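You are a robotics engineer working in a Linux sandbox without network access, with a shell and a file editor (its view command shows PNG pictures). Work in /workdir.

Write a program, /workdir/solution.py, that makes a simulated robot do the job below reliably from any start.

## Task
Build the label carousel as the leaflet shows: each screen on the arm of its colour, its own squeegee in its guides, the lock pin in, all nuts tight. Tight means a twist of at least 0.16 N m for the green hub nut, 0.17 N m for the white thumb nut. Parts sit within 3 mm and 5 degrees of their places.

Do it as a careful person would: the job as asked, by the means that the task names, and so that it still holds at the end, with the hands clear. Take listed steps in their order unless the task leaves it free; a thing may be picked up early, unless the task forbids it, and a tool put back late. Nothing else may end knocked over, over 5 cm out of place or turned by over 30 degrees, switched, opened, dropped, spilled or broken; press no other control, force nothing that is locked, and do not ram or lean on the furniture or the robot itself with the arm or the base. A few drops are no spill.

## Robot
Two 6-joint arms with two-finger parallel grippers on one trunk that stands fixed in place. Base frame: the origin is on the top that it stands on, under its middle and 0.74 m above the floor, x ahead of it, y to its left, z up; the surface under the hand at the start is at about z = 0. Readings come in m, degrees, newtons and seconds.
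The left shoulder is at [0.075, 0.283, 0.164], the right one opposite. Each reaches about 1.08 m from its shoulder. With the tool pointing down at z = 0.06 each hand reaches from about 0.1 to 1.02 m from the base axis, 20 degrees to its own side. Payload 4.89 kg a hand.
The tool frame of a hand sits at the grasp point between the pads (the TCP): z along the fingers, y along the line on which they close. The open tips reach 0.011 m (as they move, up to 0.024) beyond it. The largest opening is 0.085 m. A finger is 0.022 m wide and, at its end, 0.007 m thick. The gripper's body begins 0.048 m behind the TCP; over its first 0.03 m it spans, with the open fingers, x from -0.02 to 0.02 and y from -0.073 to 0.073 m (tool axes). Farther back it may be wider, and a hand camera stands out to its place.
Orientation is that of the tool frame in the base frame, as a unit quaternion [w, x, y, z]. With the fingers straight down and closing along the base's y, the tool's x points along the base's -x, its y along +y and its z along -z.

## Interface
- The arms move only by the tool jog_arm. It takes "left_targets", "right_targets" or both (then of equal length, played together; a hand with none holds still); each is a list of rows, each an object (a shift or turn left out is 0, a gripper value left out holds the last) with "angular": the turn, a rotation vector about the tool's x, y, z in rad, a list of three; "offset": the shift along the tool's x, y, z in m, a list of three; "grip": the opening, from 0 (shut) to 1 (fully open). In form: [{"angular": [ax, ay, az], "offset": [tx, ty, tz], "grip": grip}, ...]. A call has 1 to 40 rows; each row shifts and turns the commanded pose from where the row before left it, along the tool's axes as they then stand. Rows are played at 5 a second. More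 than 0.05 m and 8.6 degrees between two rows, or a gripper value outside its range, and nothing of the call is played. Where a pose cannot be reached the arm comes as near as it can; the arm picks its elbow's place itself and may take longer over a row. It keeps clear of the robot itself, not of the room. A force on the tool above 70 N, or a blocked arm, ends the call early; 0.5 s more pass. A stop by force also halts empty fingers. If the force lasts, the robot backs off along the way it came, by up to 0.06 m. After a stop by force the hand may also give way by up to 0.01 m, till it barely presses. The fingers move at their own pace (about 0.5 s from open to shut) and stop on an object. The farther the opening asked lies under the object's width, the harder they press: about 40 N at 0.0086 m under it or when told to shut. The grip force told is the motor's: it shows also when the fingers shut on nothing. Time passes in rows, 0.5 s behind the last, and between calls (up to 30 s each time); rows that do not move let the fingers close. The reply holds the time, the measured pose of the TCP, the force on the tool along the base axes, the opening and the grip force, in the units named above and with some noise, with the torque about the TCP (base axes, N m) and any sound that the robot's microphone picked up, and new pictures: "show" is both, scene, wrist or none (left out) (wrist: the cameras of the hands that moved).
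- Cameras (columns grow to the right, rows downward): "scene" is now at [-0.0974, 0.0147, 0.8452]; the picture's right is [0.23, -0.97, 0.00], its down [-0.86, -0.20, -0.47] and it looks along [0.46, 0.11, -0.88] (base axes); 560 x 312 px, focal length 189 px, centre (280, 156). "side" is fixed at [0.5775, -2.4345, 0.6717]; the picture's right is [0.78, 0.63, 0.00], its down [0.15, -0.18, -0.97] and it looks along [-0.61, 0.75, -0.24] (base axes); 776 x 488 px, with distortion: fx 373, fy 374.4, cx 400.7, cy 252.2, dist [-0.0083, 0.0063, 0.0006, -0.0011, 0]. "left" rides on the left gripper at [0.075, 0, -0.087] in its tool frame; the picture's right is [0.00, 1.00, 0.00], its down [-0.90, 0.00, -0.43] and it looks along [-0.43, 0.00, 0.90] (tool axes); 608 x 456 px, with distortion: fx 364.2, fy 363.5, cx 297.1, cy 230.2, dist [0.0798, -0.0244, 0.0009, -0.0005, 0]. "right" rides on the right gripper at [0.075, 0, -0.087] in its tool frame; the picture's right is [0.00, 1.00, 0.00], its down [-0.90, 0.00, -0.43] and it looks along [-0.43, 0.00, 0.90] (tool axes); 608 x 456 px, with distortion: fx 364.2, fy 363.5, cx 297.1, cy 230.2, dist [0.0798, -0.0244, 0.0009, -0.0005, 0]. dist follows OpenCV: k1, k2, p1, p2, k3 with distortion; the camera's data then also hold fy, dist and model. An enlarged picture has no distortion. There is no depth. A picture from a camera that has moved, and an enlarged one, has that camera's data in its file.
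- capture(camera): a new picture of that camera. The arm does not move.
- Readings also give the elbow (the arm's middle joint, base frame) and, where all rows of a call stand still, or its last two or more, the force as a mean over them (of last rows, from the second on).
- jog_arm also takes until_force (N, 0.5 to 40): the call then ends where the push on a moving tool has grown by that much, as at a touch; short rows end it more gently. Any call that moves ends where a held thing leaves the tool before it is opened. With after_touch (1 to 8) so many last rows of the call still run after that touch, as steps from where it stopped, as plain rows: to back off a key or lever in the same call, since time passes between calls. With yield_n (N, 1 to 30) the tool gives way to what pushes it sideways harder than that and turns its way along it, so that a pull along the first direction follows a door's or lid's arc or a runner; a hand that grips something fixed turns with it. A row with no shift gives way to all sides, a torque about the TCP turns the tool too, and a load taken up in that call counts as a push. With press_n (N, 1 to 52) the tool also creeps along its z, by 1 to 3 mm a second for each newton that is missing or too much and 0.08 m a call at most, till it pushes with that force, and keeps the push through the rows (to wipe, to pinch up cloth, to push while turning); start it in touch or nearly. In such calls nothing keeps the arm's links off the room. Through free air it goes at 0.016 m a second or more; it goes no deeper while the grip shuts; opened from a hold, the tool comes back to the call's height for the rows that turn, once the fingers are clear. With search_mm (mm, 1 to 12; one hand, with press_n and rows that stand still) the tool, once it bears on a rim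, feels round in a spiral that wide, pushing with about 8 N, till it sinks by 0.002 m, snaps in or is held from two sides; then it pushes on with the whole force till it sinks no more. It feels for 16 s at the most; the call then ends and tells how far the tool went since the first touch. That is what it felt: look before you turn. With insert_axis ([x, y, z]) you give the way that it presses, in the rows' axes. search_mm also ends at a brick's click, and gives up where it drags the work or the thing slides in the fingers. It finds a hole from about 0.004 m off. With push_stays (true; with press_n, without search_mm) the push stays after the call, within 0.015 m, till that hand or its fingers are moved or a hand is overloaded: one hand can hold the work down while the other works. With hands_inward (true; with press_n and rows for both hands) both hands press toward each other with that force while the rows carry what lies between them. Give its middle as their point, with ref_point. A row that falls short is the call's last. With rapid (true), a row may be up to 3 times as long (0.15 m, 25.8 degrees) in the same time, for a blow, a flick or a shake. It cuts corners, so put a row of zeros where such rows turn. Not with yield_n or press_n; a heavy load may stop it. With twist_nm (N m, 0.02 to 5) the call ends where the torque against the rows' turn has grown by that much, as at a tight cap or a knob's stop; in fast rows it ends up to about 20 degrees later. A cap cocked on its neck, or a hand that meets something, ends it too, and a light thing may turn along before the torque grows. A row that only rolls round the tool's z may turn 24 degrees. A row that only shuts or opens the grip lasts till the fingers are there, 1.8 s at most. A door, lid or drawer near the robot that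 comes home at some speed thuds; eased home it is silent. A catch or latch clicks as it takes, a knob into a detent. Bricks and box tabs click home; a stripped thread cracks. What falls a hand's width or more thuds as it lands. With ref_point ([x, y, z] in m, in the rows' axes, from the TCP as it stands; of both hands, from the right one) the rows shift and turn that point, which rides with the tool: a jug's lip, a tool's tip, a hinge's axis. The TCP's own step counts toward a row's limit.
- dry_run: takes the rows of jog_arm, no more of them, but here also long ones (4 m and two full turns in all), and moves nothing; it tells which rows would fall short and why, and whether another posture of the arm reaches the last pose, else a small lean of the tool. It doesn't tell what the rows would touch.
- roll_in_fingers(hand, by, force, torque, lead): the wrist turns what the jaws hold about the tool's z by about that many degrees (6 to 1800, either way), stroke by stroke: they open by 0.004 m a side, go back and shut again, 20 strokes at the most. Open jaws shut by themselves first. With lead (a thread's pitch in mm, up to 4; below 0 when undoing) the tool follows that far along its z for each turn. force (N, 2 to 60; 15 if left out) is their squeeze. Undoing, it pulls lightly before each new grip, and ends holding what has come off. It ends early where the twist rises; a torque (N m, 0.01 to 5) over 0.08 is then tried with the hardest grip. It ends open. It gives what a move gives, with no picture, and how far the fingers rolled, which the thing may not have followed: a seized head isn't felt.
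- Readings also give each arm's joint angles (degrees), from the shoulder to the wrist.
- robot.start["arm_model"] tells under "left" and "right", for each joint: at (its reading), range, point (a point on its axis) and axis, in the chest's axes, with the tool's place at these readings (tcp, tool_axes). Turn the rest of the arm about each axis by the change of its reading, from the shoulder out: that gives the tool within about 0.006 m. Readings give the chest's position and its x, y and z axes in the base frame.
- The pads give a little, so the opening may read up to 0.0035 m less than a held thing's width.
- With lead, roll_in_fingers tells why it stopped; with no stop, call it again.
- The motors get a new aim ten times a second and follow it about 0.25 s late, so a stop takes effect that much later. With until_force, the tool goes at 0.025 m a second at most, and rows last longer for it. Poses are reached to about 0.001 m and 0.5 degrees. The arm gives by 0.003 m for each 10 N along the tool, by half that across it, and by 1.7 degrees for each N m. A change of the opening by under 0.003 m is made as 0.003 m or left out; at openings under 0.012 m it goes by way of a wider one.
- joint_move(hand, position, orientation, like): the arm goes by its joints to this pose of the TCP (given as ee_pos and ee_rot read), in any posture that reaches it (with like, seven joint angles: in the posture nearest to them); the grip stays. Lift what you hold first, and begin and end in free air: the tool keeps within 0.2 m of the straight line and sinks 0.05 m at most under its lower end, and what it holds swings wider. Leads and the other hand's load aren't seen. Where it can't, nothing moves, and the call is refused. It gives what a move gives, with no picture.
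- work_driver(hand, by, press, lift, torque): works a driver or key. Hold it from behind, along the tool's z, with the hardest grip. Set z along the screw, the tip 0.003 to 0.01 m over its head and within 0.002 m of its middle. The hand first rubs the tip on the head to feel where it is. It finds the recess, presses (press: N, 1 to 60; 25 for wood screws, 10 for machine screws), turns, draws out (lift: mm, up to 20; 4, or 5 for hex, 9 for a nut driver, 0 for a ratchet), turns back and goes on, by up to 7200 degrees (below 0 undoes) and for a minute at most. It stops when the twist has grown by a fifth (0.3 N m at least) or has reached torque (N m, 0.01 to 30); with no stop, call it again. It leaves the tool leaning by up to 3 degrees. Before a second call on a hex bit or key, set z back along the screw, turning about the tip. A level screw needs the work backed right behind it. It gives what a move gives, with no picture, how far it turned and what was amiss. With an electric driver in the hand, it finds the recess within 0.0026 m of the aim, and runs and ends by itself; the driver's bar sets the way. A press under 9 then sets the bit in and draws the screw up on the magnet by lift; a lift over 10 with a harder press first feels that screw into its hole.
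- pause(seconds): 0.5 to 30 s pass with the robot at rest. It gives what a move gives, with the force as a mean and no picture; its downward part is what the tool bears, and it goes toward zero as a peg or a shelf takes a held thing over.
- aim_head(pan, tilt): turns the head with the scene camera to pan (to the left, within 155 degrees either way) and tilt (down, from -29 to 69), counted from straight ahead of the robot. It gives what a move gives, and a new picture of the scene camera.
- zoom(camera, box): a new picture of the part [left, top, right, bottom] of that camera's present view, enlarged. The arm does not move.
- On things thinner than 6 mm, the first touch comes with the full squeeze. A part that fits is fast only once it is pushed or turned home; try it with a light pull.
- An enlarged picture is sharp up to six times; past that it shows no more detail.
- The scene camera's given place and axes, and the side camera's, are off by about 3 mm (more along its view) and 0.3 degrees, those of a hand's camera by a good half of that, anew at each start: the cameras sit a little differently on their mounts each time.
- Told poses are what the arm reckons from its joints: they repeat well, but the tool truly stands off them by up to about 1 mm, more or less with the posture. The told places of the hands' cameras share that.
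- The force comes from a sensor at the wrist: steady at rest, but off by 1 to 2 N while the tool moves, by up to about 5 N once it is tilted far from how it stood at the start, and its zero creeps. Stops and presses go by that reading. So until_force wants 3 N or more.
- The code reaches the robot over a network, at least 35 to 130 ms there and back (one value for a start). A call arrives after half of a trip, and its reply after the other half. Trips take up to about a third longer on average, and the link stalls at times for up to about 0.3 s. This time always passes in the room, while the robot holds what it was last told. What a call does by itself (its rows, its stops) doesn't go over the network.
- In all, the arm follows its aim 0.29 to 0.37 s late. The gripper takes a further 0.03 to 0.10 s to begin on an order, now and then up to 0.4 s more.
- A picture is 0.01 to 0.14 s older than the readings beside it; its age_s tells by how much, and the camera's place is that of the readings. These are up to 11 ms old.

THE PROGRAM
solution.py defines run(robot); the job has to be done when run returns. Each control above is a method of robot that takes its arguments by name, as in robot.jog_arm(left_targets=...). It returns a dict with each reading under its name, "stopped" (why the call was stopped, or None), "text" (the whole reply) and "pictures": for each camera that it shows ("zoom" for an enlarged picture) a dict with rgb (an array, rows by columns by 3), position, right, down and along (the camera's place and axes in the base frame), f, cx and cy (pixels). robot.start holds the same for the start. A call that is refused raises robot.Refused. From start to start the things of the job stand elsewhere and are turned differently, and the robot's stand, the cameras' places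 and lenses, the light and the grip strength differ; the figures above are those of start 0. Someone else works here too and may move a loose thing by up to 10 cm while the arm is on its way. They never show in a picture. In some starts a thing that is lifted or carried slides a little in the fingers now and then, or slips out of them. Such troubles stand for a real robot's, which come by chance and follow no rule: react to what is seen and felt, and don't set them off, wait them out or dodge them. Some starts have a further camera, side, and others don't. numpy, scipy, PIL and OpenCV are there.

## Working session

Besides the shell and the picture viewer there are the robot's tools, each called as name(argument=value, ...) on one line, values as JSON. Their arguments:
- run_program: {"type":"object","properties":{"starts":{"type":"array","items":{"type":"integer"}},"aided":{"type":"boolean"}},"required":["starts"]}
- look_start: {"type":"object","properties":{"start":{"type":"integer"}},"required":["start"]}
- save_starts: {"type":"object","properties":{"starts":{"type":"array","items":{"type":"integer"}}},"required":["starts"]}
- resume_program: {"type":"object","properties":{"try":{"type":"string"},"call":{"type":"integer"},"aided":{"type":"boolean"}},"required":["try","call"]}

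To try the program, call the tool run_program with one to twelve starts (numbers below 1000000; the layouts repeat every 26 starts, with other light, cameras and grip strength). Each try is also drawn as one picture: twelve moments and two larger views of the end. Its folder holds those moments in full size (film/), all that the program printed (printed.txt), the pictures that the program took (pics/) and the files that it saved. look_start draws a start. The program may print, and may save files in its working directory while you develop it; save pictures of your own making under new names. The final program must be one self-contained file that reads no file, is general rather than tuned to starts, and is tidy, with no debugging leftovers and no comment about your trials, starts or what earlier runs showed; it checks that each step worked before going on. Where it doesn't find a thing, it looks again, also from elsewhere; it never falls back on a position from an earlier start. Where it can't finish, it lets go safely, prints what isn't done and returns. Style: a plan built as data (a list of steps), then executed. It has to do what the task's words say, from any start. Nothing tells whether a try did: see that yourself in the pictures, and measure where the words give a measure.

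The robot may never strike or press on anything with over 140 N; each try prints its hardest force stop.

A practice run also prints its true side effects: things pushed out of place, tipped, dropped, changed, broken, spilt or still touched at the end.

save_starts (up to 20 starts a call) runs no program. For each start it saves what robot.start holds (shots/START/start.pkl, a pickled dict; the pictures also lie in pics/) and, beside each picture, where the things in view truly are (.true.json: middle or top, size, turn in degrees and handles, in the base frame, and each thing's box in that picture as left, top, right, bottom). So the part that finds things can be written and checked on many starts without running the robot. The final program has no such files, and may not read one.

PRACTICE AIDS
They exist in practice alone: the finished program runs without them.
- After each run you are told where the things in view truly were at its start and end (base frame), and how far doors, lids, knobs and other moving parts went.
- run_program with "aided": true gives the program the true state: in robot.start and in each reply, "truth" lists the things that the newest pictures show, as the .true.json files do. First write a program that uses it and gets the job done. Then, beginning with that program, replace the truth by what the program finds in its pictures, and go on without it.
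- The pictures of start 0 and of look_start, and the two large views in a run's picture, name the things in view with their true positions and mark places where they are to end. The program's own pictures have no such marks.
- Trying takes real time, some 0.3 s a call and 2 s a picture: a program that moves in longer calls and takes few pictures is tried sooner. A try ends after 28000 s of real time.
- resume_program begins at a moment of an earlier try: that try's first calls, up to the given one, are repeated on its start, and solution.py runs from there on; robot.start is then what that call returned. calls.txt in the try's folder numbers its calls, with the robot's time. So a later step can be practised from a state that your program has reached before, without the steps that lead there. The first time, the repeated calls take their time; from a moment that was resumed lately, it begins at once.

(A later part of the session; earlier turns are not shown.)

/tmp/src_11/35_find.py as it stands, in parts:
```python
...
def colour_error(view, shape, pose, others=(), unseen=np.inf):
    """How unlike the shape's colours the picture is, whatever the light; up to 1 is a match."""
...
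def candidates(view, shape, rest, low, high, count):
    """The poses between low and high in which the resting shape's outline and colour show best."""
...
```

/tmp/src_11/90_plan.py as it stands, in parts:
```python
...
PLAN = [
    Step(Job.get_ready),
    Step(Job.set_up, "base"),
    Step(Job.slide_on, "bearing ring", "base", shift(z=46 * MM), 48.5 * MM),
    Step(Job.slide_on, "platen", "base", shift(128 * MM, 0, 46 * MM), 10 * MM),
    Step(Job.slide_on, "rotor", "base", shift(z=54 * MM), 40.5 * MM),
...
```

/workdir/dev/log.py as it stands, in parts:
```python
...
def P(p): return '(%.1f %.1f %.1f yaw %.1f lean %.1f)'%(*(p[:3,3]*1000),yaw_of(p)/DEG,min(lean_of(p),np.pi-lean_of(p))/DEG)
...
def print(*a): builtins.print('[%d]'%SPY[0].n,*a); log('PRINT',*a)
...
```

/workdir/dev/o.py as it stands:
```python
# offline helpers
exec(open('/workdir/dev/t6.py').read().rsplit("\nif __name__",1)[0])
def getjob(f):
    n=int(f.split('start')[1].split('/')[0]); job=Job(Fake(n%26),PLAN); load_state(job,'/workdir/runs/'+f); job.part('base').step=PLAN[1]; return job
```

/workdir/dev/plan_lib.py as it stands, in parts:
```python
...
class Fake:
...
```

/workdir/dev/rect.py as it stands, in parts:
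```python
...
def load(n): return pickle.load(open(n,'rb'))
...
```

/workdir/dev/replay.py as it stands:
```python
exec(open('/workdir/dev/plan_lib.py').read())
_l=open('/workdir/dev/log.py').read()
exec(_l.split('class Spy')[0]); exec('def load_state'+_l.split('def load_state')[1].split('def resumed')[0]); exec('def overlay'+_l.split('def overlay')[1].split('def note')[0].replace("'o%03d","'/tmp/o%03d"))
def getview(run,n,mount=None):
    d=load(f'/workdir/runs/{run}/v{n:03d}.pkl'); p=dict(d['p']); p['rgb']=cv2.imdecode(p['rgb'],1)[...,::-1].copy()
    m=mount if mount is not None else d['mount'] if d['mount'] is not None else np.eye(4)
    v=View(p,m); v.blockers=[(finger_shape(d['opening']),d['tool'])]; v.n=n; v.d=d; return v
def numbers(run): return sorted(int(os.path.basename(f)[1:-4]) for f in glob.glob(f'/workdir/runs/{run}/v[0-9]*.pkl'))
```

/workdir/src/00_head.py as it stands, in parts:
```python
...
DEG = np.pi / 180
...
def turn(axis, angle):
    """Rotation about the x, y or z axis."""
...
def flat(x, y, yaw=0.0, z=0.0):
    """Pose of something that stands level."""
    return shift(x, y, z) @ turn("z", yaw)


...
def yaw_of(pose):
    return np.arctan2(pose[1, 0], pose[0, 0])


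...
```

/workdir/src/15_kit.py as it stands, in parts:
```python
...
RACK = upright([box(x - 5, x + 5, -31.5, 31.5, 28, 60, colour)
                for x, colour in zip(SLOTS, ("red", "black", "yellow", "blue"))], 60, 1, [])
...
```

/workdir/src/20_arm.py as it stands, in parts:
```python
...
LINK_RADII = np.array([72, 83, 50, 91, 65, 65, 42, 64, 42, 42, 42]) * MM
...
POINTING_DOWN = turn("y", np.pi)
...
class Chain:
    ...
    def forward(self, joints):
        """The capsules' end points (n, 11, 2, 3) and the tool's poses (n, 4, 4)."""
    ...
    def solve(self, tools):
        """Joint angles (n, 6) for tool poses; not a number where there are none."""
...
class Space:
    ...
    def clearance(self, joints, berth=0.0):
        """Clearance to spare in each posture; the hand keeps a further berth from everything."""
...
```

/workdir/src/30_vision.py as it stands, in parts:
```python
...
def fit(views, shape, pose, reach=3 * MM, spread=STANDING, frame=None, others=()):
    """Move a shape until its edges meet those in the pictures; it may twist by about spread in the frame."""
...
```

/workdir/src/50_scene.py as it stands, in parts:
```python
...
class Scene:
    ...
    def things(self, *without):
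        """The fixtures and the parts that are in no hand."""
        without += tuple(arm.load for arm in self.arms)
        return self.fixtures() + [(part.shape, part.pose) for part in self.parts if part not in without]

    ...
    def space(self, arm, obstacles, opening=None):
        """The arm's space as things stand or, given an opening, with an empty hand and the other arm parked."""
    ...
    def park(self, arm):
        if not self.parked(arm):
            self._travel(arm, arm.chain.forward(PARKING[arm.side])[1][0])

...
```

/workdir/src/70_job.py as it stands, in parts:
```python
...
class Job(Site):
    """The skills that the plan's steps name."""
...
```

View /tmp/m.png

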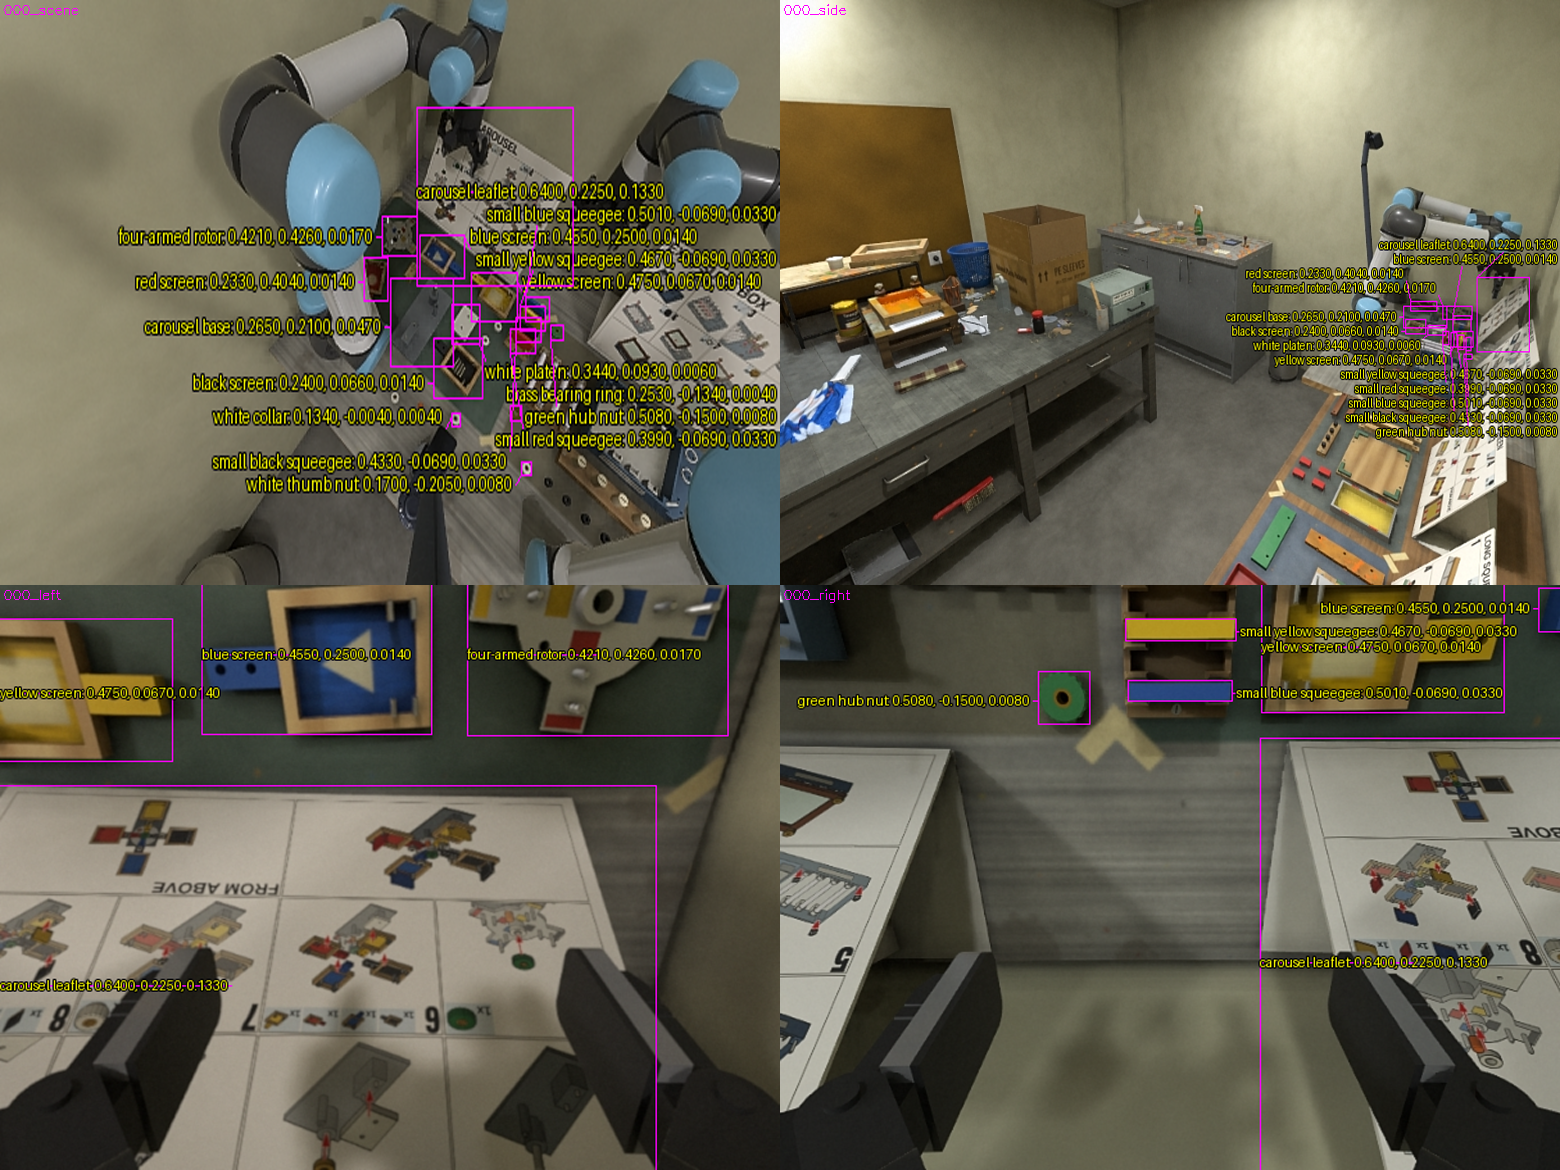

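```bash
cd /workdir; sed -n 1,40p dev/map.py; cat > /tmp/b.py <<'E'
exec(open("/workdir/dev/o.py").read())
job=Job(Fake(131),PLAN)
s=pickle.load(open('/workdir/runs/035_start131/state_1.pkl','rb'))
print('room',P(s['room']),'leaf',P(s['leaflets'][0]))
v=getview('035_start131',3)
v=v[0] if isinstance(v,tuple) else v
for frame in candidates(v, RACK.shape, RACK.rests[0], np.array([0.2, -0.4]), np.array([0.8, 0.5]), 8):
    found = fit([v], RACK.shape, frame)
    if found.score > 0.6 and colour_error(v, RACK.shape, found.pose) < 1.3:
        job.room = flat(*found.pose[:2, 3], yaw_of(found.pose)); print(P(job.room),found.score); break
r,l=job.arms
l.chain.low[0] = min(l.joints[0], 0) - 3 * DEG
r.pose=flat(0.45,0,0,0.42)@POINTING_DOWN@turn('y',15*DEG); r.joints=r.chain.solve(r.pose)[0]
l.accepts=lambda p:True
def reach(poses,**o):
    print(o)
    sp=job.space(l,job.things())
    for i,p in enumerate(poses):
        q=l.chain.solve(p)
        links,tools=l.chain.forward(q)
        print(i+1,P(p),(q[0]/DEG).round(),'clr %.0f'%(1e3*sp.clearance(q)[0]),'maxy links',((links[0,:,:,1].max(1)+LINK_RADII)*1e3).round())
l.reach=reach
job.park(l)
E
python /tmp/b.py
```

```text
exec(open('/workdir/dev/replay.py').read())
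def layout(n):
    job=Job(Fake(n),PLAN); load_state(job,'/workdir/dev/states/%d.pkl'%n); job.part('base').step=PLAN[1]; return job
COL=dict(white=(255,255,255),metal=(170,170,170),slate=(110,100,100),black=(20,20,20),yellow=(0,220,240),red=(30,30,220),blue=(220,100,30),green=(40,190,40),orange=(0,120,255),wood=(120,180,215),brass=(30,170,200),dark=(0,0,0))
def draw(job,S=0.62,ghosts=True):
    im=np.full((int(850*S),int(900*S),3),(70,85,70),np.uint8); o=job.room[:2,3]
    def px(p): return np.c_[(o[1]+0.65-p[:,1])*1e3*S,(o[0]+0.28-p[:,0])*1e3*S].astype(np.int32)
    def put(shape,pose,default,fill=True):
        for s in shape.solids:
            if s.half[2]==0 and not s.colour: continue
            p=np.vstack([rim(s,s.centre[2]+k*s.half[2],0.003)[0] for k in (-1,1)]); h=cv2.convexHull(px(apply(pose,p)))
            cv2.fillConvexPoly(im,h,COL.get(s.colour,default)) if fill else cv2.polylines(im,[h],True,default,1)
    for sh,po in job.surroundings(): put(sh,po,(150,110,150),False)
    for sh,po in job.fixtures(): put(sh,po,(150,110,150))
    for p in job.parts: put(p.shape,p.pose,(140,140,140))
    if ghosts:
        for sh,po in job.ghosts():
            if sh.radius>0.06: put(Shape(sh.solids[:2]),po,(255,200,120),False)
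    return im
if __name__=='__main__':
    ims=[]
    for n in map(int,sys.argv[1:]): im=draw(layout(n)); cv2.putText(im,str(n),(8,28),0,0.9,(255,255,255),2); ims.append(im)
    while len(ims)%3: ims.append(ims[0]*0)
    cv2.imwrite('/tmp/m.png',np.vstack([np.hstack(ims[i:i+3]) for i in range(0,len(ims),3)]))
room (449.9 -69.1 0.0 yaw -0.2 lean 0.0) leaf (95.2 303.4 0.0 yaw -1.1 lean 0.0)
(450.4 -67.0 0.0 yaw 0.1 lean 0.0) 0.867689965522992
{}
1 (521.7 293.6 273.7 yaw -179.9 lean 0.1) [ -1.  -3. 104. 101.  90.  -1.] clr 22 maxy links [452. 365. 332. 361. 470. 471. 459. 483. 461. 335. 335.]
2 (521.7 293.6 273.7 yaw -179.9 lean 0.1) [ -1.  -3. 104. 101.  90.  -1.] clr 22 maxy links [452. 365. 332. 361. 470. 471. 459. 483. 461. 335. 335.]
3 (502.0 290.6 241.9 yaw 178.8 lean 7.2) [  1.  -1. 105.  97.  92.  -1.] clr 33 maxy links [452. 365. 332. 361. 470. 470. 454. 474. 451. 324. 327.]
4 (480.2 288.5 213.6 yaw 177.6 lean 14.4) [  2.   1. 106.  94.  94.  -0.] clr 40 maxy links [452. 365. 332. 361. 470. 470. 452. 465. 441. 315. 318.]
5 (457.7 287.6 189.6 yaw 176.3 lean 21.4) [  3.   4. 107.  90.  96.  -0.] clr 40 maxy links [452. 365. 332. 360. 468. 468. 449. 457. 431. 305. 310.]
6 (433.6 287.7 168.5 yaw 175.1 lean 28.5) [  5.   6. 108.  87.  98.   0.] clr 40 maxy links [452. 366. 332. 358. 466. 466. 445. 447. 420. 295. 302.]
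7 (409.9 289.0 151.5 yaw 173.9 lean 35.4) [  6.   9. 108.  83. 100.   0.] clr 40 maxy links [452. 366. 332. 355. 463. 463. 440. 438. 409. 285. 295.]
8 (386.4 291.4 137.9 yaw 172.7 lean 42.3) [  8.  11. 109.  80. 102.   0.] clr 40 maxy links [452. 366. 331. 352. 459. 459. 435. 428. 398. 274. 289.]
9 (362.9 294.8 127.2 yaw 171.6 lean 49.3) [  9.  14. 110.  76. 104.   1.] clr 40 maxy links [453. 367. 331. 348. 454. 454. 428. 417. 387. 263. 283.]
10 (341.9 298.8 120.0 yaw 170.7 lean 55.8) [ 11.  16. 111.  73. 106.   1.] clr 40 maxy links [453. 368. 330. 344. 449. 449. 422. 407. 376. 253. 278.]
11 (321.6 303.6 115.3 yaw 169.8 lean 62.5) [ 12.  18. 112.  69. 108.   1.] clr 40 maxy links [453. 368. 330. 339. 442. 442. 415. 397. 365. 243. 273.]
12 (303.2 309.0 113.0 yaw 169.4 lean 69.1) [ 13.  21. 113.  66. 110.   1.] clr 40 maxy links [453. 369. 329. 333. 435. 435. 407. 387. 354. 232. 270.]
13 (286.8 314.6 112.9 yaw 169.6 lean 75.5) [ 15.  23. 114.  62. 112.   1.] clr 40 maxy links [453. 370. 329. 327. 428. 428. 398. 377. 343. 222. 267.]
14 (272.6 320.4 114.4 yaw 172.2 lean 81.8) [ 16.  25. 114.  59. 114.   2.] clr 40 maxy links [454. 371. 328. 320. 419. 419. 389. 367. 333. 212. 265.]
15 (272.6 320.4 114.4 yaw 172.2 lean 81.8) [ 16.  25. 114.  59. 114.   2.] clr 40 maxy links [454. 371. 328. 320. 419. 419. 389. 367. 333. 212. 265.]
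16 (257.4 287.3 119.6 yaw 151.8 lean 79.8) [ 24.  24. 114.  59. 112.  -1.] clr 40 maxy links [455. 377. 331. 310. 402. 402. 365. 321. 282. 167. 221.]
17 (237.8 257.0 124.8 yaw 134.4 lean 77.8) [ 31.  23. 114.  59. 110.  -3.] clr 36 maxy links [458. 385. 336. 305. 389. 389. 344. 279. 234. 127. 182.]
18 (213.8 229.5 130.1 yaw 119.4 lean 75.8) [ 38.  21. 113.  59. 109.  -6.] clr 38 maxy links [460. 395. 343. 306. 379. 379. 327. 241. 190.  93. 148.]
19 (186.2 205.8 135.4 yaw 106.7 lean 73.7) [ 45.  20. 113.  60. 107.  -8.] clr 21 maxy links [464. 406. 353. 311. 373. 373. 314. 208. 152.  66. 118.]
20 (155.8 186.3 140.8 yaw 95.6 lean 71.7) [ 52.  18. 112.  60. 105. -10.] clr 20 maxy links [467. 419. 365. 321. 371. 371. 305. 180. 119.  46.  94.]
21 (122.5 170.9 146.3 yaw 85.5 lean 69.7) [ 59.  17. 112.  60. 104. -13.] clr 36 maxy links [471. 432. 378. 335. 371. 371. 299. 157.  92.  32.  76.]
22 (87.7 160.4 151.9 yaw 76.4 lean 67.7) [ 65.  16. 112.  60. 102. -15.] clr 32 maxy links [475. 447. 393. 353. 375. 375. 297. 140.  71.  25.  65.]
23 (87.7 160.4 151.9 yaw 76.4 lean 67.7) [ 65.  16. 112.  60. 102. -15.] clr 32 maxy links [475. 447. 393. 353. 375. 375. 297. 140.  71.  25.  65.]
24 (97.3 153.6 185.6 yaw 91.4 lean 67.8) [ 65.  14. 108.  55. 103.  -9.] clr 40 maxy links [475. 445. 393. 361. 386. 386. 305. 137.  66.  18.  58.]
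25 (105.8 149.8 220.4 yaw 107.7 lean 67.9) [ 64.  12. 104.  49. 103.  -3.] clr 23 maxy links [474. 443. 394. 370. 397. 397. 313. 137.  63.  14.  54.]
26 (112.8 148.8 255.4 yaw 122.9 lean 68.0) [ 63.  11. 101.  44. 104.   2.] clr 11 maxy links [474. 441. 394. 378. 408. 408. 322. 139.  63.  12.  53.]
27 (118.4 150.6 291.1 yaw 136.1 lean 68.1) [ 62.   9.  97.  39. 105.   8.] clr 6 maxy links [473. 440. 395. 387. 419. 419. 331. 143.  66.  14.  55.]
28 (118.4 150.6 291.1 yaw 136.1 lean 68.1) [ 62.   9.  97.  39. 105.   8.] clr 6 maxy links [473. 440. 395. 387. 419. 419. 331. 143.  66.  14.  55.]
29 (124.4 127.2 320.5 yaw 131.5 lean 61.0) [ 62.   8.  91.  39. 103.   7.] clr 15 maxy links [473. 439. 396. 395. 428. 428. 339. 144.  66.  15.  39.]
30 (128.8 106.7 354.5 yaw 128.3 lean 53.8) [ 62.   6.  85.  38. 102.   7.] clr 6 maxy links [473. 439. 398. 404. 437. 437. 347. 151.  71.  23.  29.]
31 (131.0 90.7 390.1 yaw 126.2 lean 46.7) [ 62.   5.  79.  38. 100.   6.] clr 9 maxy links [473. 439. 400. 412. 446. 446. 357. 161.  82.  35.  25.]
32 (131.1 78.9 427.3 yaw 124.6 lean 39.9) [62.  3. 74. 38. 99.  5.] clr 35 maxy links [473. 439. 401. 420. 455. 455. 367. 176.  98.  53.  26.]
33 (129.3 71.3 465.4 yaw 123.4 lean 33.2) [62.  2. 68. 38. 98.  5.] clr 40 maxy links [473. 439. 403. 428. 464. 464. 378. 195. 119.  74.  33.]
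34 (125.4 67.6 503.9 yaw 122.4 lean 26.6) [62.  1. 63. 38. 96.  4.] clr 40 maxy links [473. 438. 404. 436. 472. 472. 390. 217. 143. 100.  44.]
35 (119.5 67.9 543.2 yaw 121.6 lean 20.0) [62. -0. 57. 37. 95.  3.] clr 40 maxy links [473. 439. 408. 443. 481. 481. 403. 242. 172. 129.  59.]
36 (111.9 71.8 580.7 yaw 120.9 lean 13.7) [62. -2. 52. 37. 94.  3.] clr 40 maxy links [473. 439. 414. 451. 489. 489. 415. 269. 203. 161.  78.]
37 (102.3 79.3 618.0 yaw 120.3 lean 7.5) [62. -3. 47. 37. 93.  2.] clr 40 maxy links [473. 440. 421. 458. 497. 497. 429. 299. 237. 195. 102.]
38 (90.8 90.4 654.7 yaw 119.7 lean 1.7) [62. -4. 42. 37. 91.  2.] clr 36 maxy links [473. 441. 427. 465. 505. 505. 443. 331. 274. 232. 129.]
39 (90.8 90.4 654.7 yaw 119.7 lean 1.7) [62. -4. 42. 37. 91.  2.] clr 36 maxy links [473. 441. 427. 465. 505. 505. 443. 331. 274. 232. 129.]
40 (63.2 102.8 668.0 yaw 115.9 lean 1.3) [65. -4. 38. 34. 91.  1.] clr 36 maxy links [475. 448. 434. 473. 505. 505. 444. 339. 284. 249. 142.]
41 (36.3 118.2 680.6 yaw 112.0 lean 1.0) [69. -4. 35. 31. 91.  1.] clr 21 maxy links [478. 456. 441. 481. 505. 505. 446. 349. 296. 269. 158.]
42 (10.9 136.7 692.3 yaw 108.1 lean 0.7) [73. -3. 31. 27. 91.  1.] clr 24 maxy links [480. 464. 449. 489. 505. 505. 449. 361. 310. 291. 177.]
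43 (-12.7 157.9 702.8 yaw 104.1 lean 0.3) [76. -3. 28. 24. 90.  0.] clr 37 maxy links [483. 473. 456. 497. 505. 505. 451. 374. 326. 315. 199.]
44 (-34.1 181.8 712.3 yaw 100.0 lean 0.0) [80. -3. 24. 21. 90. -0.] clr 36 maxy links [485. 481. 464. 505. 504. 504. 454. 389. 344. 342. 224.]
45 (-34.1 181.8 712.3 yaw 100.0 lean 0.0) [80. -3. 24. 21. 90. -0.] clr 36 maxy links [485. 481. 464. 505. 504. 504. 454. 389. 344. 342. 224.]
46 (-34.1 181.8 712.3 yaw 100.0 lean 0.0) [80. -3. 24. 21. 90.  0.] clr 36 maxy links [485. 481. 464. 505. 504. 504. 454. 389. 344. 342. 224.]
```

```bash
cd /workdir; cp -r src /tmp/src_12; for s in 131 138 139; do echo == $s; grep -n "INJ\|PRINT\|STATE\|WAY\|check hub.*OK" runs/035_start$s/log.txt | awk '/STATE 7/{f=1} f' | cut -c1-170 | head -50; done
```

```text
== 131
307:[284 t453 c63] STATE 7
308:[284 t453 c63] WAY hub nut right cost 0.02 pick (509.1 -149.2 27.5 yaw -120.0 lean 0.0) place (317.5 182.3 110.0 yaw -130.0 lean 0.0)
312:[288 t459 c64]   check hub nut (508.0 -150.1 0.0 yaw 60.0 lean 0.0) score 0.92 n 158 col 0.63 OK
320:[295 t469 c64] INJECT hub nut (511.0 -147.7 62.3 yaw 60.0 lean 5.6)
324:[298 t472 c64] PRINT screw on hub nut (rotor): injected drop
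325:[298 t472 c64] PRINT screw on hub nut (rotor): the hub nut is not in the fingers
351:[318 t569 c157]   check hub nut (269.5 90.2 32.6 yaw -93.9 lean 89.4) score 0.75 n 154 col 1.40 OK
352:[318 t569 c162]   check hub nut (266.2 90.8 24.1 yaw 88.9 lean 90.0) score 0.75 n 160 col 1.38 OK
353:[318 t569 c165] WAY black screen left cost 2.23 pick (278.3 46.6 31.3 yaw 86.9 lean 30.0) place (241.3 -64.9 31.5 yaw 120.0 lean 30.0)
375:[339 t620 c167] WAY hub nut left cost 2.44 pick (266.4 95.1 39.0 yaw 87.1 lean 30.0) place (322.6 -68.7 32.0 yaw 180.0 lean 30.0)
381:[344 t627 c171] PRINT screw on hub nut (rotor): the hub nut is not where it was
397:[361 t696 c230]   check hub nut (512.6 21.6 31.6 yaw 2.6 lean 72.4) score 0.81 n 217 col 1.45 OK
398:[361 t696 c231]   check hub nut (512.5 21.8 32.0 yaw 2.6 lean 72.5) score 0.81 n 215 col 1.45 OK
402:[361 t696 c242] WAY hub nut left cost 2.60 pick (520.2 21.5 49.4 yaw -179.1 lean 2.7) place (319.9 -74.3 31.6 yaw 90.0 lean 15.0)
406:[365 t723 c243]   check hub nut (514.9 23.5 22.2 yaw 1.3 lean 68.5) score 0.87 n 174 col 1.40 OK
407:[365 t723 c243] PRINT screw on hub nut (rotor): the hub nut has moved
408:[365 t723 c245] WAY hub nut right cost 3.18 pick (521.3 23.3 40.4 yaw 179.8 lean 6.5) place (314.3 -68.7 31.6 yaw -0.0 lean 15.0)
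414:[371 t741 c246]   check hub nut (513.7 40.2 24.6 yaw 0.7 lean 65.0) score 0.81 n 165 col 1.30 OK
415:[371 t741 c246] PRINT screw on hub nut (rotor): the hub nut has moved
416:[371 t741 c248] WAY hub nut right cost 3.06 pick (524.7 39.9 43.6 yaw -0.8 lean 25.0) place (195.0 82.2 29.5 yaw -120.0 lean 0.0)
421:[375 t752 c252] PRINT screw on hub nut (rotor): the hub nut is not where it was
444:[392 t809 c325]   check hub nut (259.7 221.4 64.0 yaw 84.0 lean 70.5) score 0.82 n 161 col 1.67 OK
445:[392 t809 c325] PRINT screw on hub nut (rotor): the hub nut cannot be reached
549:[477 t1218 c647]   check hub nut (184.2 246.5 17.7 yaw -97.6 lean 79.5) score 0.72 n 130 col 1.48 OK
550:[477 t1218 c648] PRINT screw on hub nut (rotor): the hub nut cannot be reached
559:[483 t1242 c672]   check hub nut (224.3 167.3 42.9 yaw -100.5 lean 83.2) score 0.84 n 223 col 1.63 OK
560:[483 t1242 c674]   check hub nut (218.2 152.9 41.8 yaw -97.5 lean 82.5) score 0.83 n 221 col 1.67 OK
561:[483 t1242 c675] WAY hub nut right cost 3.28 pick (219.9 141.1 57.9 yaw -99.8 lean 48.2) place (170.6 85.9 28.1 yaw 150.0 lean 35.0)
566:[487 t1277 c678] PRINT screw on hub nut (rotor): the hub nut is not where it was
586:[502 t1325 c735]   check hub nut (232.1 206.0 72.7 yaw 167.6 lean 75.5) score 0.84 n 114 col 1.67 OK
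587:[502 t1325 c736] WAY hub nut right cost 2.45 pick (242.7 203.9 85.0 yaw -10.7 lean 0.7) place (319.7 -68.7 31.6 yaw 180.0 lean 15.0)
593:[507 t1360 c739] PRINT screw on hub nut (rotor): the hub nut is not where it was
601:[513 t1370 c758]   check hub nut (226.2 -50.3 37.1 yaw -151.2 lean 88.7) score 0.80 n 164 col 1.49 OK
602:[513 t1370 c759]   check hub nut (228.3 -53.4 32.1 yaw 27.4 lean 90.0) score 0.71 n 185 col 1.39 OK
603:[513 t1370 c761]   check hub nut (228.1 -53.0 32.1 yaw 27.6 lean 90.0) score 0.71 n 185 col 1.39 OK
604:[513 t1370 c763]   check hub nut (233.3 -62.2 32.1 yaw 27.0 lean 90.0) score 0.70 n 179 col 1.49 OK
605:[513 t1370 c765]   check hub nut (221.1 -41.0 32.1 yaw 24.7 lean 90.0) score 0.72 n 189 col 1.51 OK
606:[513 t1370 c766] WAY hub nut right cost 3.53 pick (250.8 -36.1 48.2 yaw -150.1 lean 56.3) place (314.1 -58.6 28.1 yaw 120.0 lean 35.0)
611:[517 t1401 c769] PRINT screw on hub nut (rotor): the hub nut is not where it was
632:[533 t1474 c850]   check hub nut (514.9 5.2 21.4 yaw 0.4 lean 72.4) score 0.76 n 189 col 1.25 OK
635:[533 t1474 c856] PRINT screw on hub nut (rotor): the hub nut cannot be reached
636:[533 t1474 c856] PRINT FAILED 7 hub nut
637:[533 t1474 c856] STATE end
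== 138
130:[227 t379 c48] STATE 7
131:[227 t379 c49] WAY hub nut right cost 0.03 pick (198.7 275.2 27.5 yaw -105.0 lean 0.0) place (369.6 181.1 27.5 yaw -150.0 lean 0.0)
134:[235 t398 c49]   check hub nut (198.0 275.1 0.0 yaw 75.0 lean 0.0) score 0.93 n 160 col 0.59 OK
136:[242 t409 c49] INJECT hub nut (197.6 278.9 62.1 yaw 74.9 lean 6.6)
137:[245 t413 c49] PRINT screw on hub nut (rotor): injected drop
138:[245 t413 c49] PRINT screw on hub nut (rotor): the hub nut is not in the fingers
146:[252 t419 c79]   check hub nut (245.8 469.8 28.2 yaw 8.8 lean 79.4) score 0.79 n 169 col 1.69 OK
148:[252 t419 c83] PRINT screw on hub nut (rotor): the hub nut cannot be reached
154:[257 t460 c103]   check hub nut (259.6 455.7 66.0 yaw -91.5 lean 89.9) score 0.68 n 111 col 1.65 OK
155:[257 t460 c105]   check hub nut (259.6 455.7 66.0 yaw -91.5 lean 89.9) score 0.68 n 111 col 1.65 OK
156:[257 t460 c106] WAY hub nut right cost 3.12 pick (259.2 429.6 79.9 yaw -90.9 lean 42.9) place (221.6 147.9 26.2 yaw -150.0 lean 47.0)
159:[261 t491 c109] PRINT screw on hub nut (rotor): the hub nut is not where it was
330:[370 t1202 c729]   check hub nut (587.2 313.9 17.1 yaw -179.8 lean 90.0) score 0.83 n 225 col 1.38 OK
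331:[370 t1202 c730]   check hub nut (587.2 306.4 17.1 yaw 164.8 lean 90.0) score 0.81 n 219 col 1.42 OK
332:[370 t1202 c732]   check hub nut (572.2 312.0 17.0 yaw 166.9 lean 90.0) score 0.79 n 208 col 1.36 OK
333:[370 t1202 c733] WAY yellow screen left cost 1.56 pick (518.1 375.2 26.9 yaw -89.7 lean 0.1) place (330.9 701.0 26.8 yaw 180.0 lean 0.0)
337:[383 t1234 c734] INJECT yellow screen (519.4 437.9 62.4 yaw -90.0 lean 2.6)
338:[386 t1238 c734] PRINT screw on hub nut (rotor): injected drop
339:[386 t1238 c734] PRINT screw on hub nut (rotor): the yellow screen is not in the fingers
345:[391 t1245 c772] WAY hub nut left cost 4.50 pick (563.5 313.7 32.0 yaw -179.5 lean 30.0) place (182.6 133.5 23.7 yaw 150.0 lean 60.0)
348:[395 t1288 c775] PRINT screw on hub nut (rotor): the hub nut is not where it was
367:[414 t1391 c868]   check hub nut (245.2 345.6 15.1 yaw 135.0 lean 82.3) score 0.73 n 198 col 0.21 OK
371:[414 t1391 c879] WAY hub nut right cost 2.11 pick (241.6 349.4 30.6 yaw 133.7 lean 22.7) place (249.6 140.7 31.6 yaw -90.0 lean 15.0)
375:[421 t1428 c883] PRINT screw on hub nut (rotor): the hub nut is not where it was
380:[428 t1442 c905]   check hub nut (309.8 316.1 18.6 yaw -179.8 lean 78.1) score 0.76 n 113 col 1.45 OK
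382:[428 t1442 c911]   check hub nut (310.5 318.4 20.5 yaw 178.9 lean 78.0) score 0.76 n 113 col 1.32 OK
386:[428 t1442 c923] WAY black screen right cost 3.02 pick (302.5 195.4 31.4 yaw 178.1 lean 30.0) place (329.5 164.4 31.5 yaw -150.0 lean 30.0)
395:[448 t1512 c924] WAY hub nut right cost 4.09 pick (338.2 315.2 26.8 yaw 177.5 lean 54.9) place (242.7 129.0 26.2 yaw -120.0 lean 47.0)
398:[453 t1519 c928] PRINT screw on hub nut (rotor): the hub nut is not where it was
595:[579 t2316 c1634]   check hub nut (567.7 651.1 25.8 yaw 0.9 lean 87.9) score 0.77 n 141 col 1.37 OK
596:[579 t2316 c1634]   check hub nut (582.6 652.8 35.4 yaw 179.0 lean 90.0) score 0.81 n 217 col 1.47 OK
597:[579 t2316 c1636]   check hub nut (586.4 636.4 17.1 yaw -179.7 lean 90.0) score 0.79 n 214 col 1.46 OK
598:[579 t2316 c1637] WAY blue screen left cost 1.60 pick (523.8 561.2 26.4 yaw -90.0 lean 0.1) place (330.9 701.0 26.8 yaw -0.0 lean 0.0)
607:[598 t2372 c1639] WAY hub nut left cost 3.66 pick (565.7 637.0 31.7 yaw -1.5 lean 15.0) place (221.4 134.2 31.6 yaw 150.0 lean 15.0)
610:[603 t2379 c1643] PRINT screw on hub nut (rotor): the hub nut is not where it was
675:[648 t2645 c1884]   check hub nut (217.3 734.5 17.0 yaw 0.4 lean 90.0) score 0.69 n 105 col 1.43 OK
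678:[648 t2645 c1892] PRINT screw on hub nut (rotor): the hub nut cannot be reached
682:[652 t2672 c1910]   check hub nut (216.6 742.2 24.0 yaw -0.6 lean 89.9) score 0.72 n 108 col 1.42 OK
683:[652 t2672 c1914]   check hub nut (216.6 742.2 24.0 yaw -0.5 lean 89.9) score 0.71 n 107 col 1.42 OK
685:[652 t2672 c1918] PRINT screw on hub nut (rotor): the hub nut cannot be reached
686:[652 t2672 c1918] PRINT FAILED 7 hub nut
687:[652 t2672 c1918] STATE end
== 139
122:[214 t335 c42] STATE 7
123:[214 t335 c42] WAY hub nut right cost 0.00 pick (293.7 10.8 27.5 yaw -135.0 lean 0.0) place (405.2 210.6 110.0 yaw -135.7 lean 0.0)
125:[218 t340 c42]   check hub nut (292.2 13.9 0.0 yaw 45.2 lean 0.0) score 0.92 n 157 col 0.63 OK
127:[224 t349 c43] PRINT screw on hub nut (rotor): the hub nut is not in the fingers
129:[229 t357 c49]   check hub nut (279.2 66.4 15.0 yaw 180.0 lean 0.0) score 0.84 n 155 col 0.37 OK
130:[229 t357 c50]   check hub nut (279.2 66.3 -0.0 yaw 0.0 lean 0.0) score 0.94 n 157 col 0.48 OK
131:[229 t357 c50] WAY hub nut right cost 0.00 pick (279.2 66.3 27.5 yaw -135.0 lean 0.0) place (405.2 210.6 110.0 yaw -135.7 lean 0.0)
133:[233 t371 c50]   check hub nut (279.0 67.0 0.0 yaw 45.0 lean 0.0) score 0.93 n 159 col 0.58 OK
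135:[241 t383 c50] INJECT hub nut (280.8 69.1 62.2 yaw 45.1 lean 6.0)
136:[244 t387 c50] PRINT screw on hub nut (rotor): injected drop
137:[244 t387 c50] PRINT screw on hub nut (rotor): the hub nut is not in the fingers
165:[271 t491 c152]   check hub nut (287.0 302.2 26.1 yaw 177.9 lean 73.8) score 0.71 n 114 col 1.53 OK
170:[271 t491 c169] WAY red screen right cost 2.39 pick (240.0 354.4 30.5 yaw 89.9 lean 29.4) place (184.0 -103.2 31.5 yaw -150.0 lean 30.0)
173:[275 t533 c172] PRINT screw on hub nut (rotor): the red screen is not where it was
176:[280 t546 c176] WAY red screen left cost 2.74 pick (312.4 357.7 31.3 yaw 89.9 lean 29.9) place (184.0 -33.0 31.5 yaw 150.0 lean 30.0)
181:[294 t576 c177] INJECT red screen (275.6 218.6 48.2 yaw 89.4 lean 2.4)
182:[297 t579 c177] PRINT screw on hub nut (rotor): injected drop
183:[297 t579 c177] PRINT screw on hub nut (rotor): the red screen is not in the fingers
187:[302 t588 c198] WAY red screen right cost 4.36 pick (246.2 323.7 34.9 yaw 87.5 lean 38.5) place (247.4 -65.8 30.2 yaw 180.0 lean 43.0)
197:[326 t651 c202] WAY hub nut right cost 1.96 pick (298.1 301.9 38.0 yaw -0.7 lean 1.2) place (290.0 91.4 31.6 yaw -120.0 lean 15.0)
200:[331 t663 c205] PRINT screw on hub nut (rotor): the hub nut is not where it was
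203:[336 t673 c216]   check hub nut (431.2 141.4 72.7 yaw -114.7 lean 87.9) score 0.80 n 175 col 1.42 OK
204:[336 t673 c216] PRINT screw on hub nut (rotor): the hub nut cannot be reached
206:[340 t687 c225]   check hub nut (595.6 325.1 33.5 yaw 148.8 lean 89.5) score 0.89 n 243 col 1.38 OK
207:[340 t687 c227]   check hub nut (580.6 331.8 28.9 yaw -1.4 lean 89.0) score 0.83 n 169 col 1.68 OK
208:[340 t687 c228] WAY hub nut right cost 4.02 pick (569.6 325.0 47.6 yaw 0.0 lean 42.5) place (302.2 84.7 26.2 yaw -30.0 lean 47.0)
210:[344 t703 c230]   check hub nut (596.0 338.3 33.5 yaw 151.5 lean 89.5) score 0.74 n 124 col 1.42 OK
211:[344 t703 c230] PRINT screw on hub nut (rotor): the hub nut has moved
212:[344 t703 c231] WAY hub nut right cost 4.06 pick (572.5 338.1 48.7 yaw -180.0 lean 29.5) place (303.1 84.2 23.7 yaw 150.0 lean 60.0)
215:[348 t714 c234] PRINT screw on hub nut (rotor): the hub nut is not where it was
221:[354 t727 c257]   check hub nut (397.7 288.6 22.6 yaw 90.3 lean 79.3) score 0.83 n 120 col 1.42 OK
227:[354 t727 c271] PRINT screw on hub nut (rotor): the hub nut cannot be reached
251:[374 t844 c344]   check hub nut (393.1 282.5 48.6 yaw 90.6 lean 83.0) score 0.70 n 153 col 1.35 OK
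256:[374 t844 c362] PRINT screw on hub nut (rotor): the hub nut cannot be reached
257:[374 t844 c362] PRINT FAILED 7 hub nut
258:[374 t844 c362] STATE end
```

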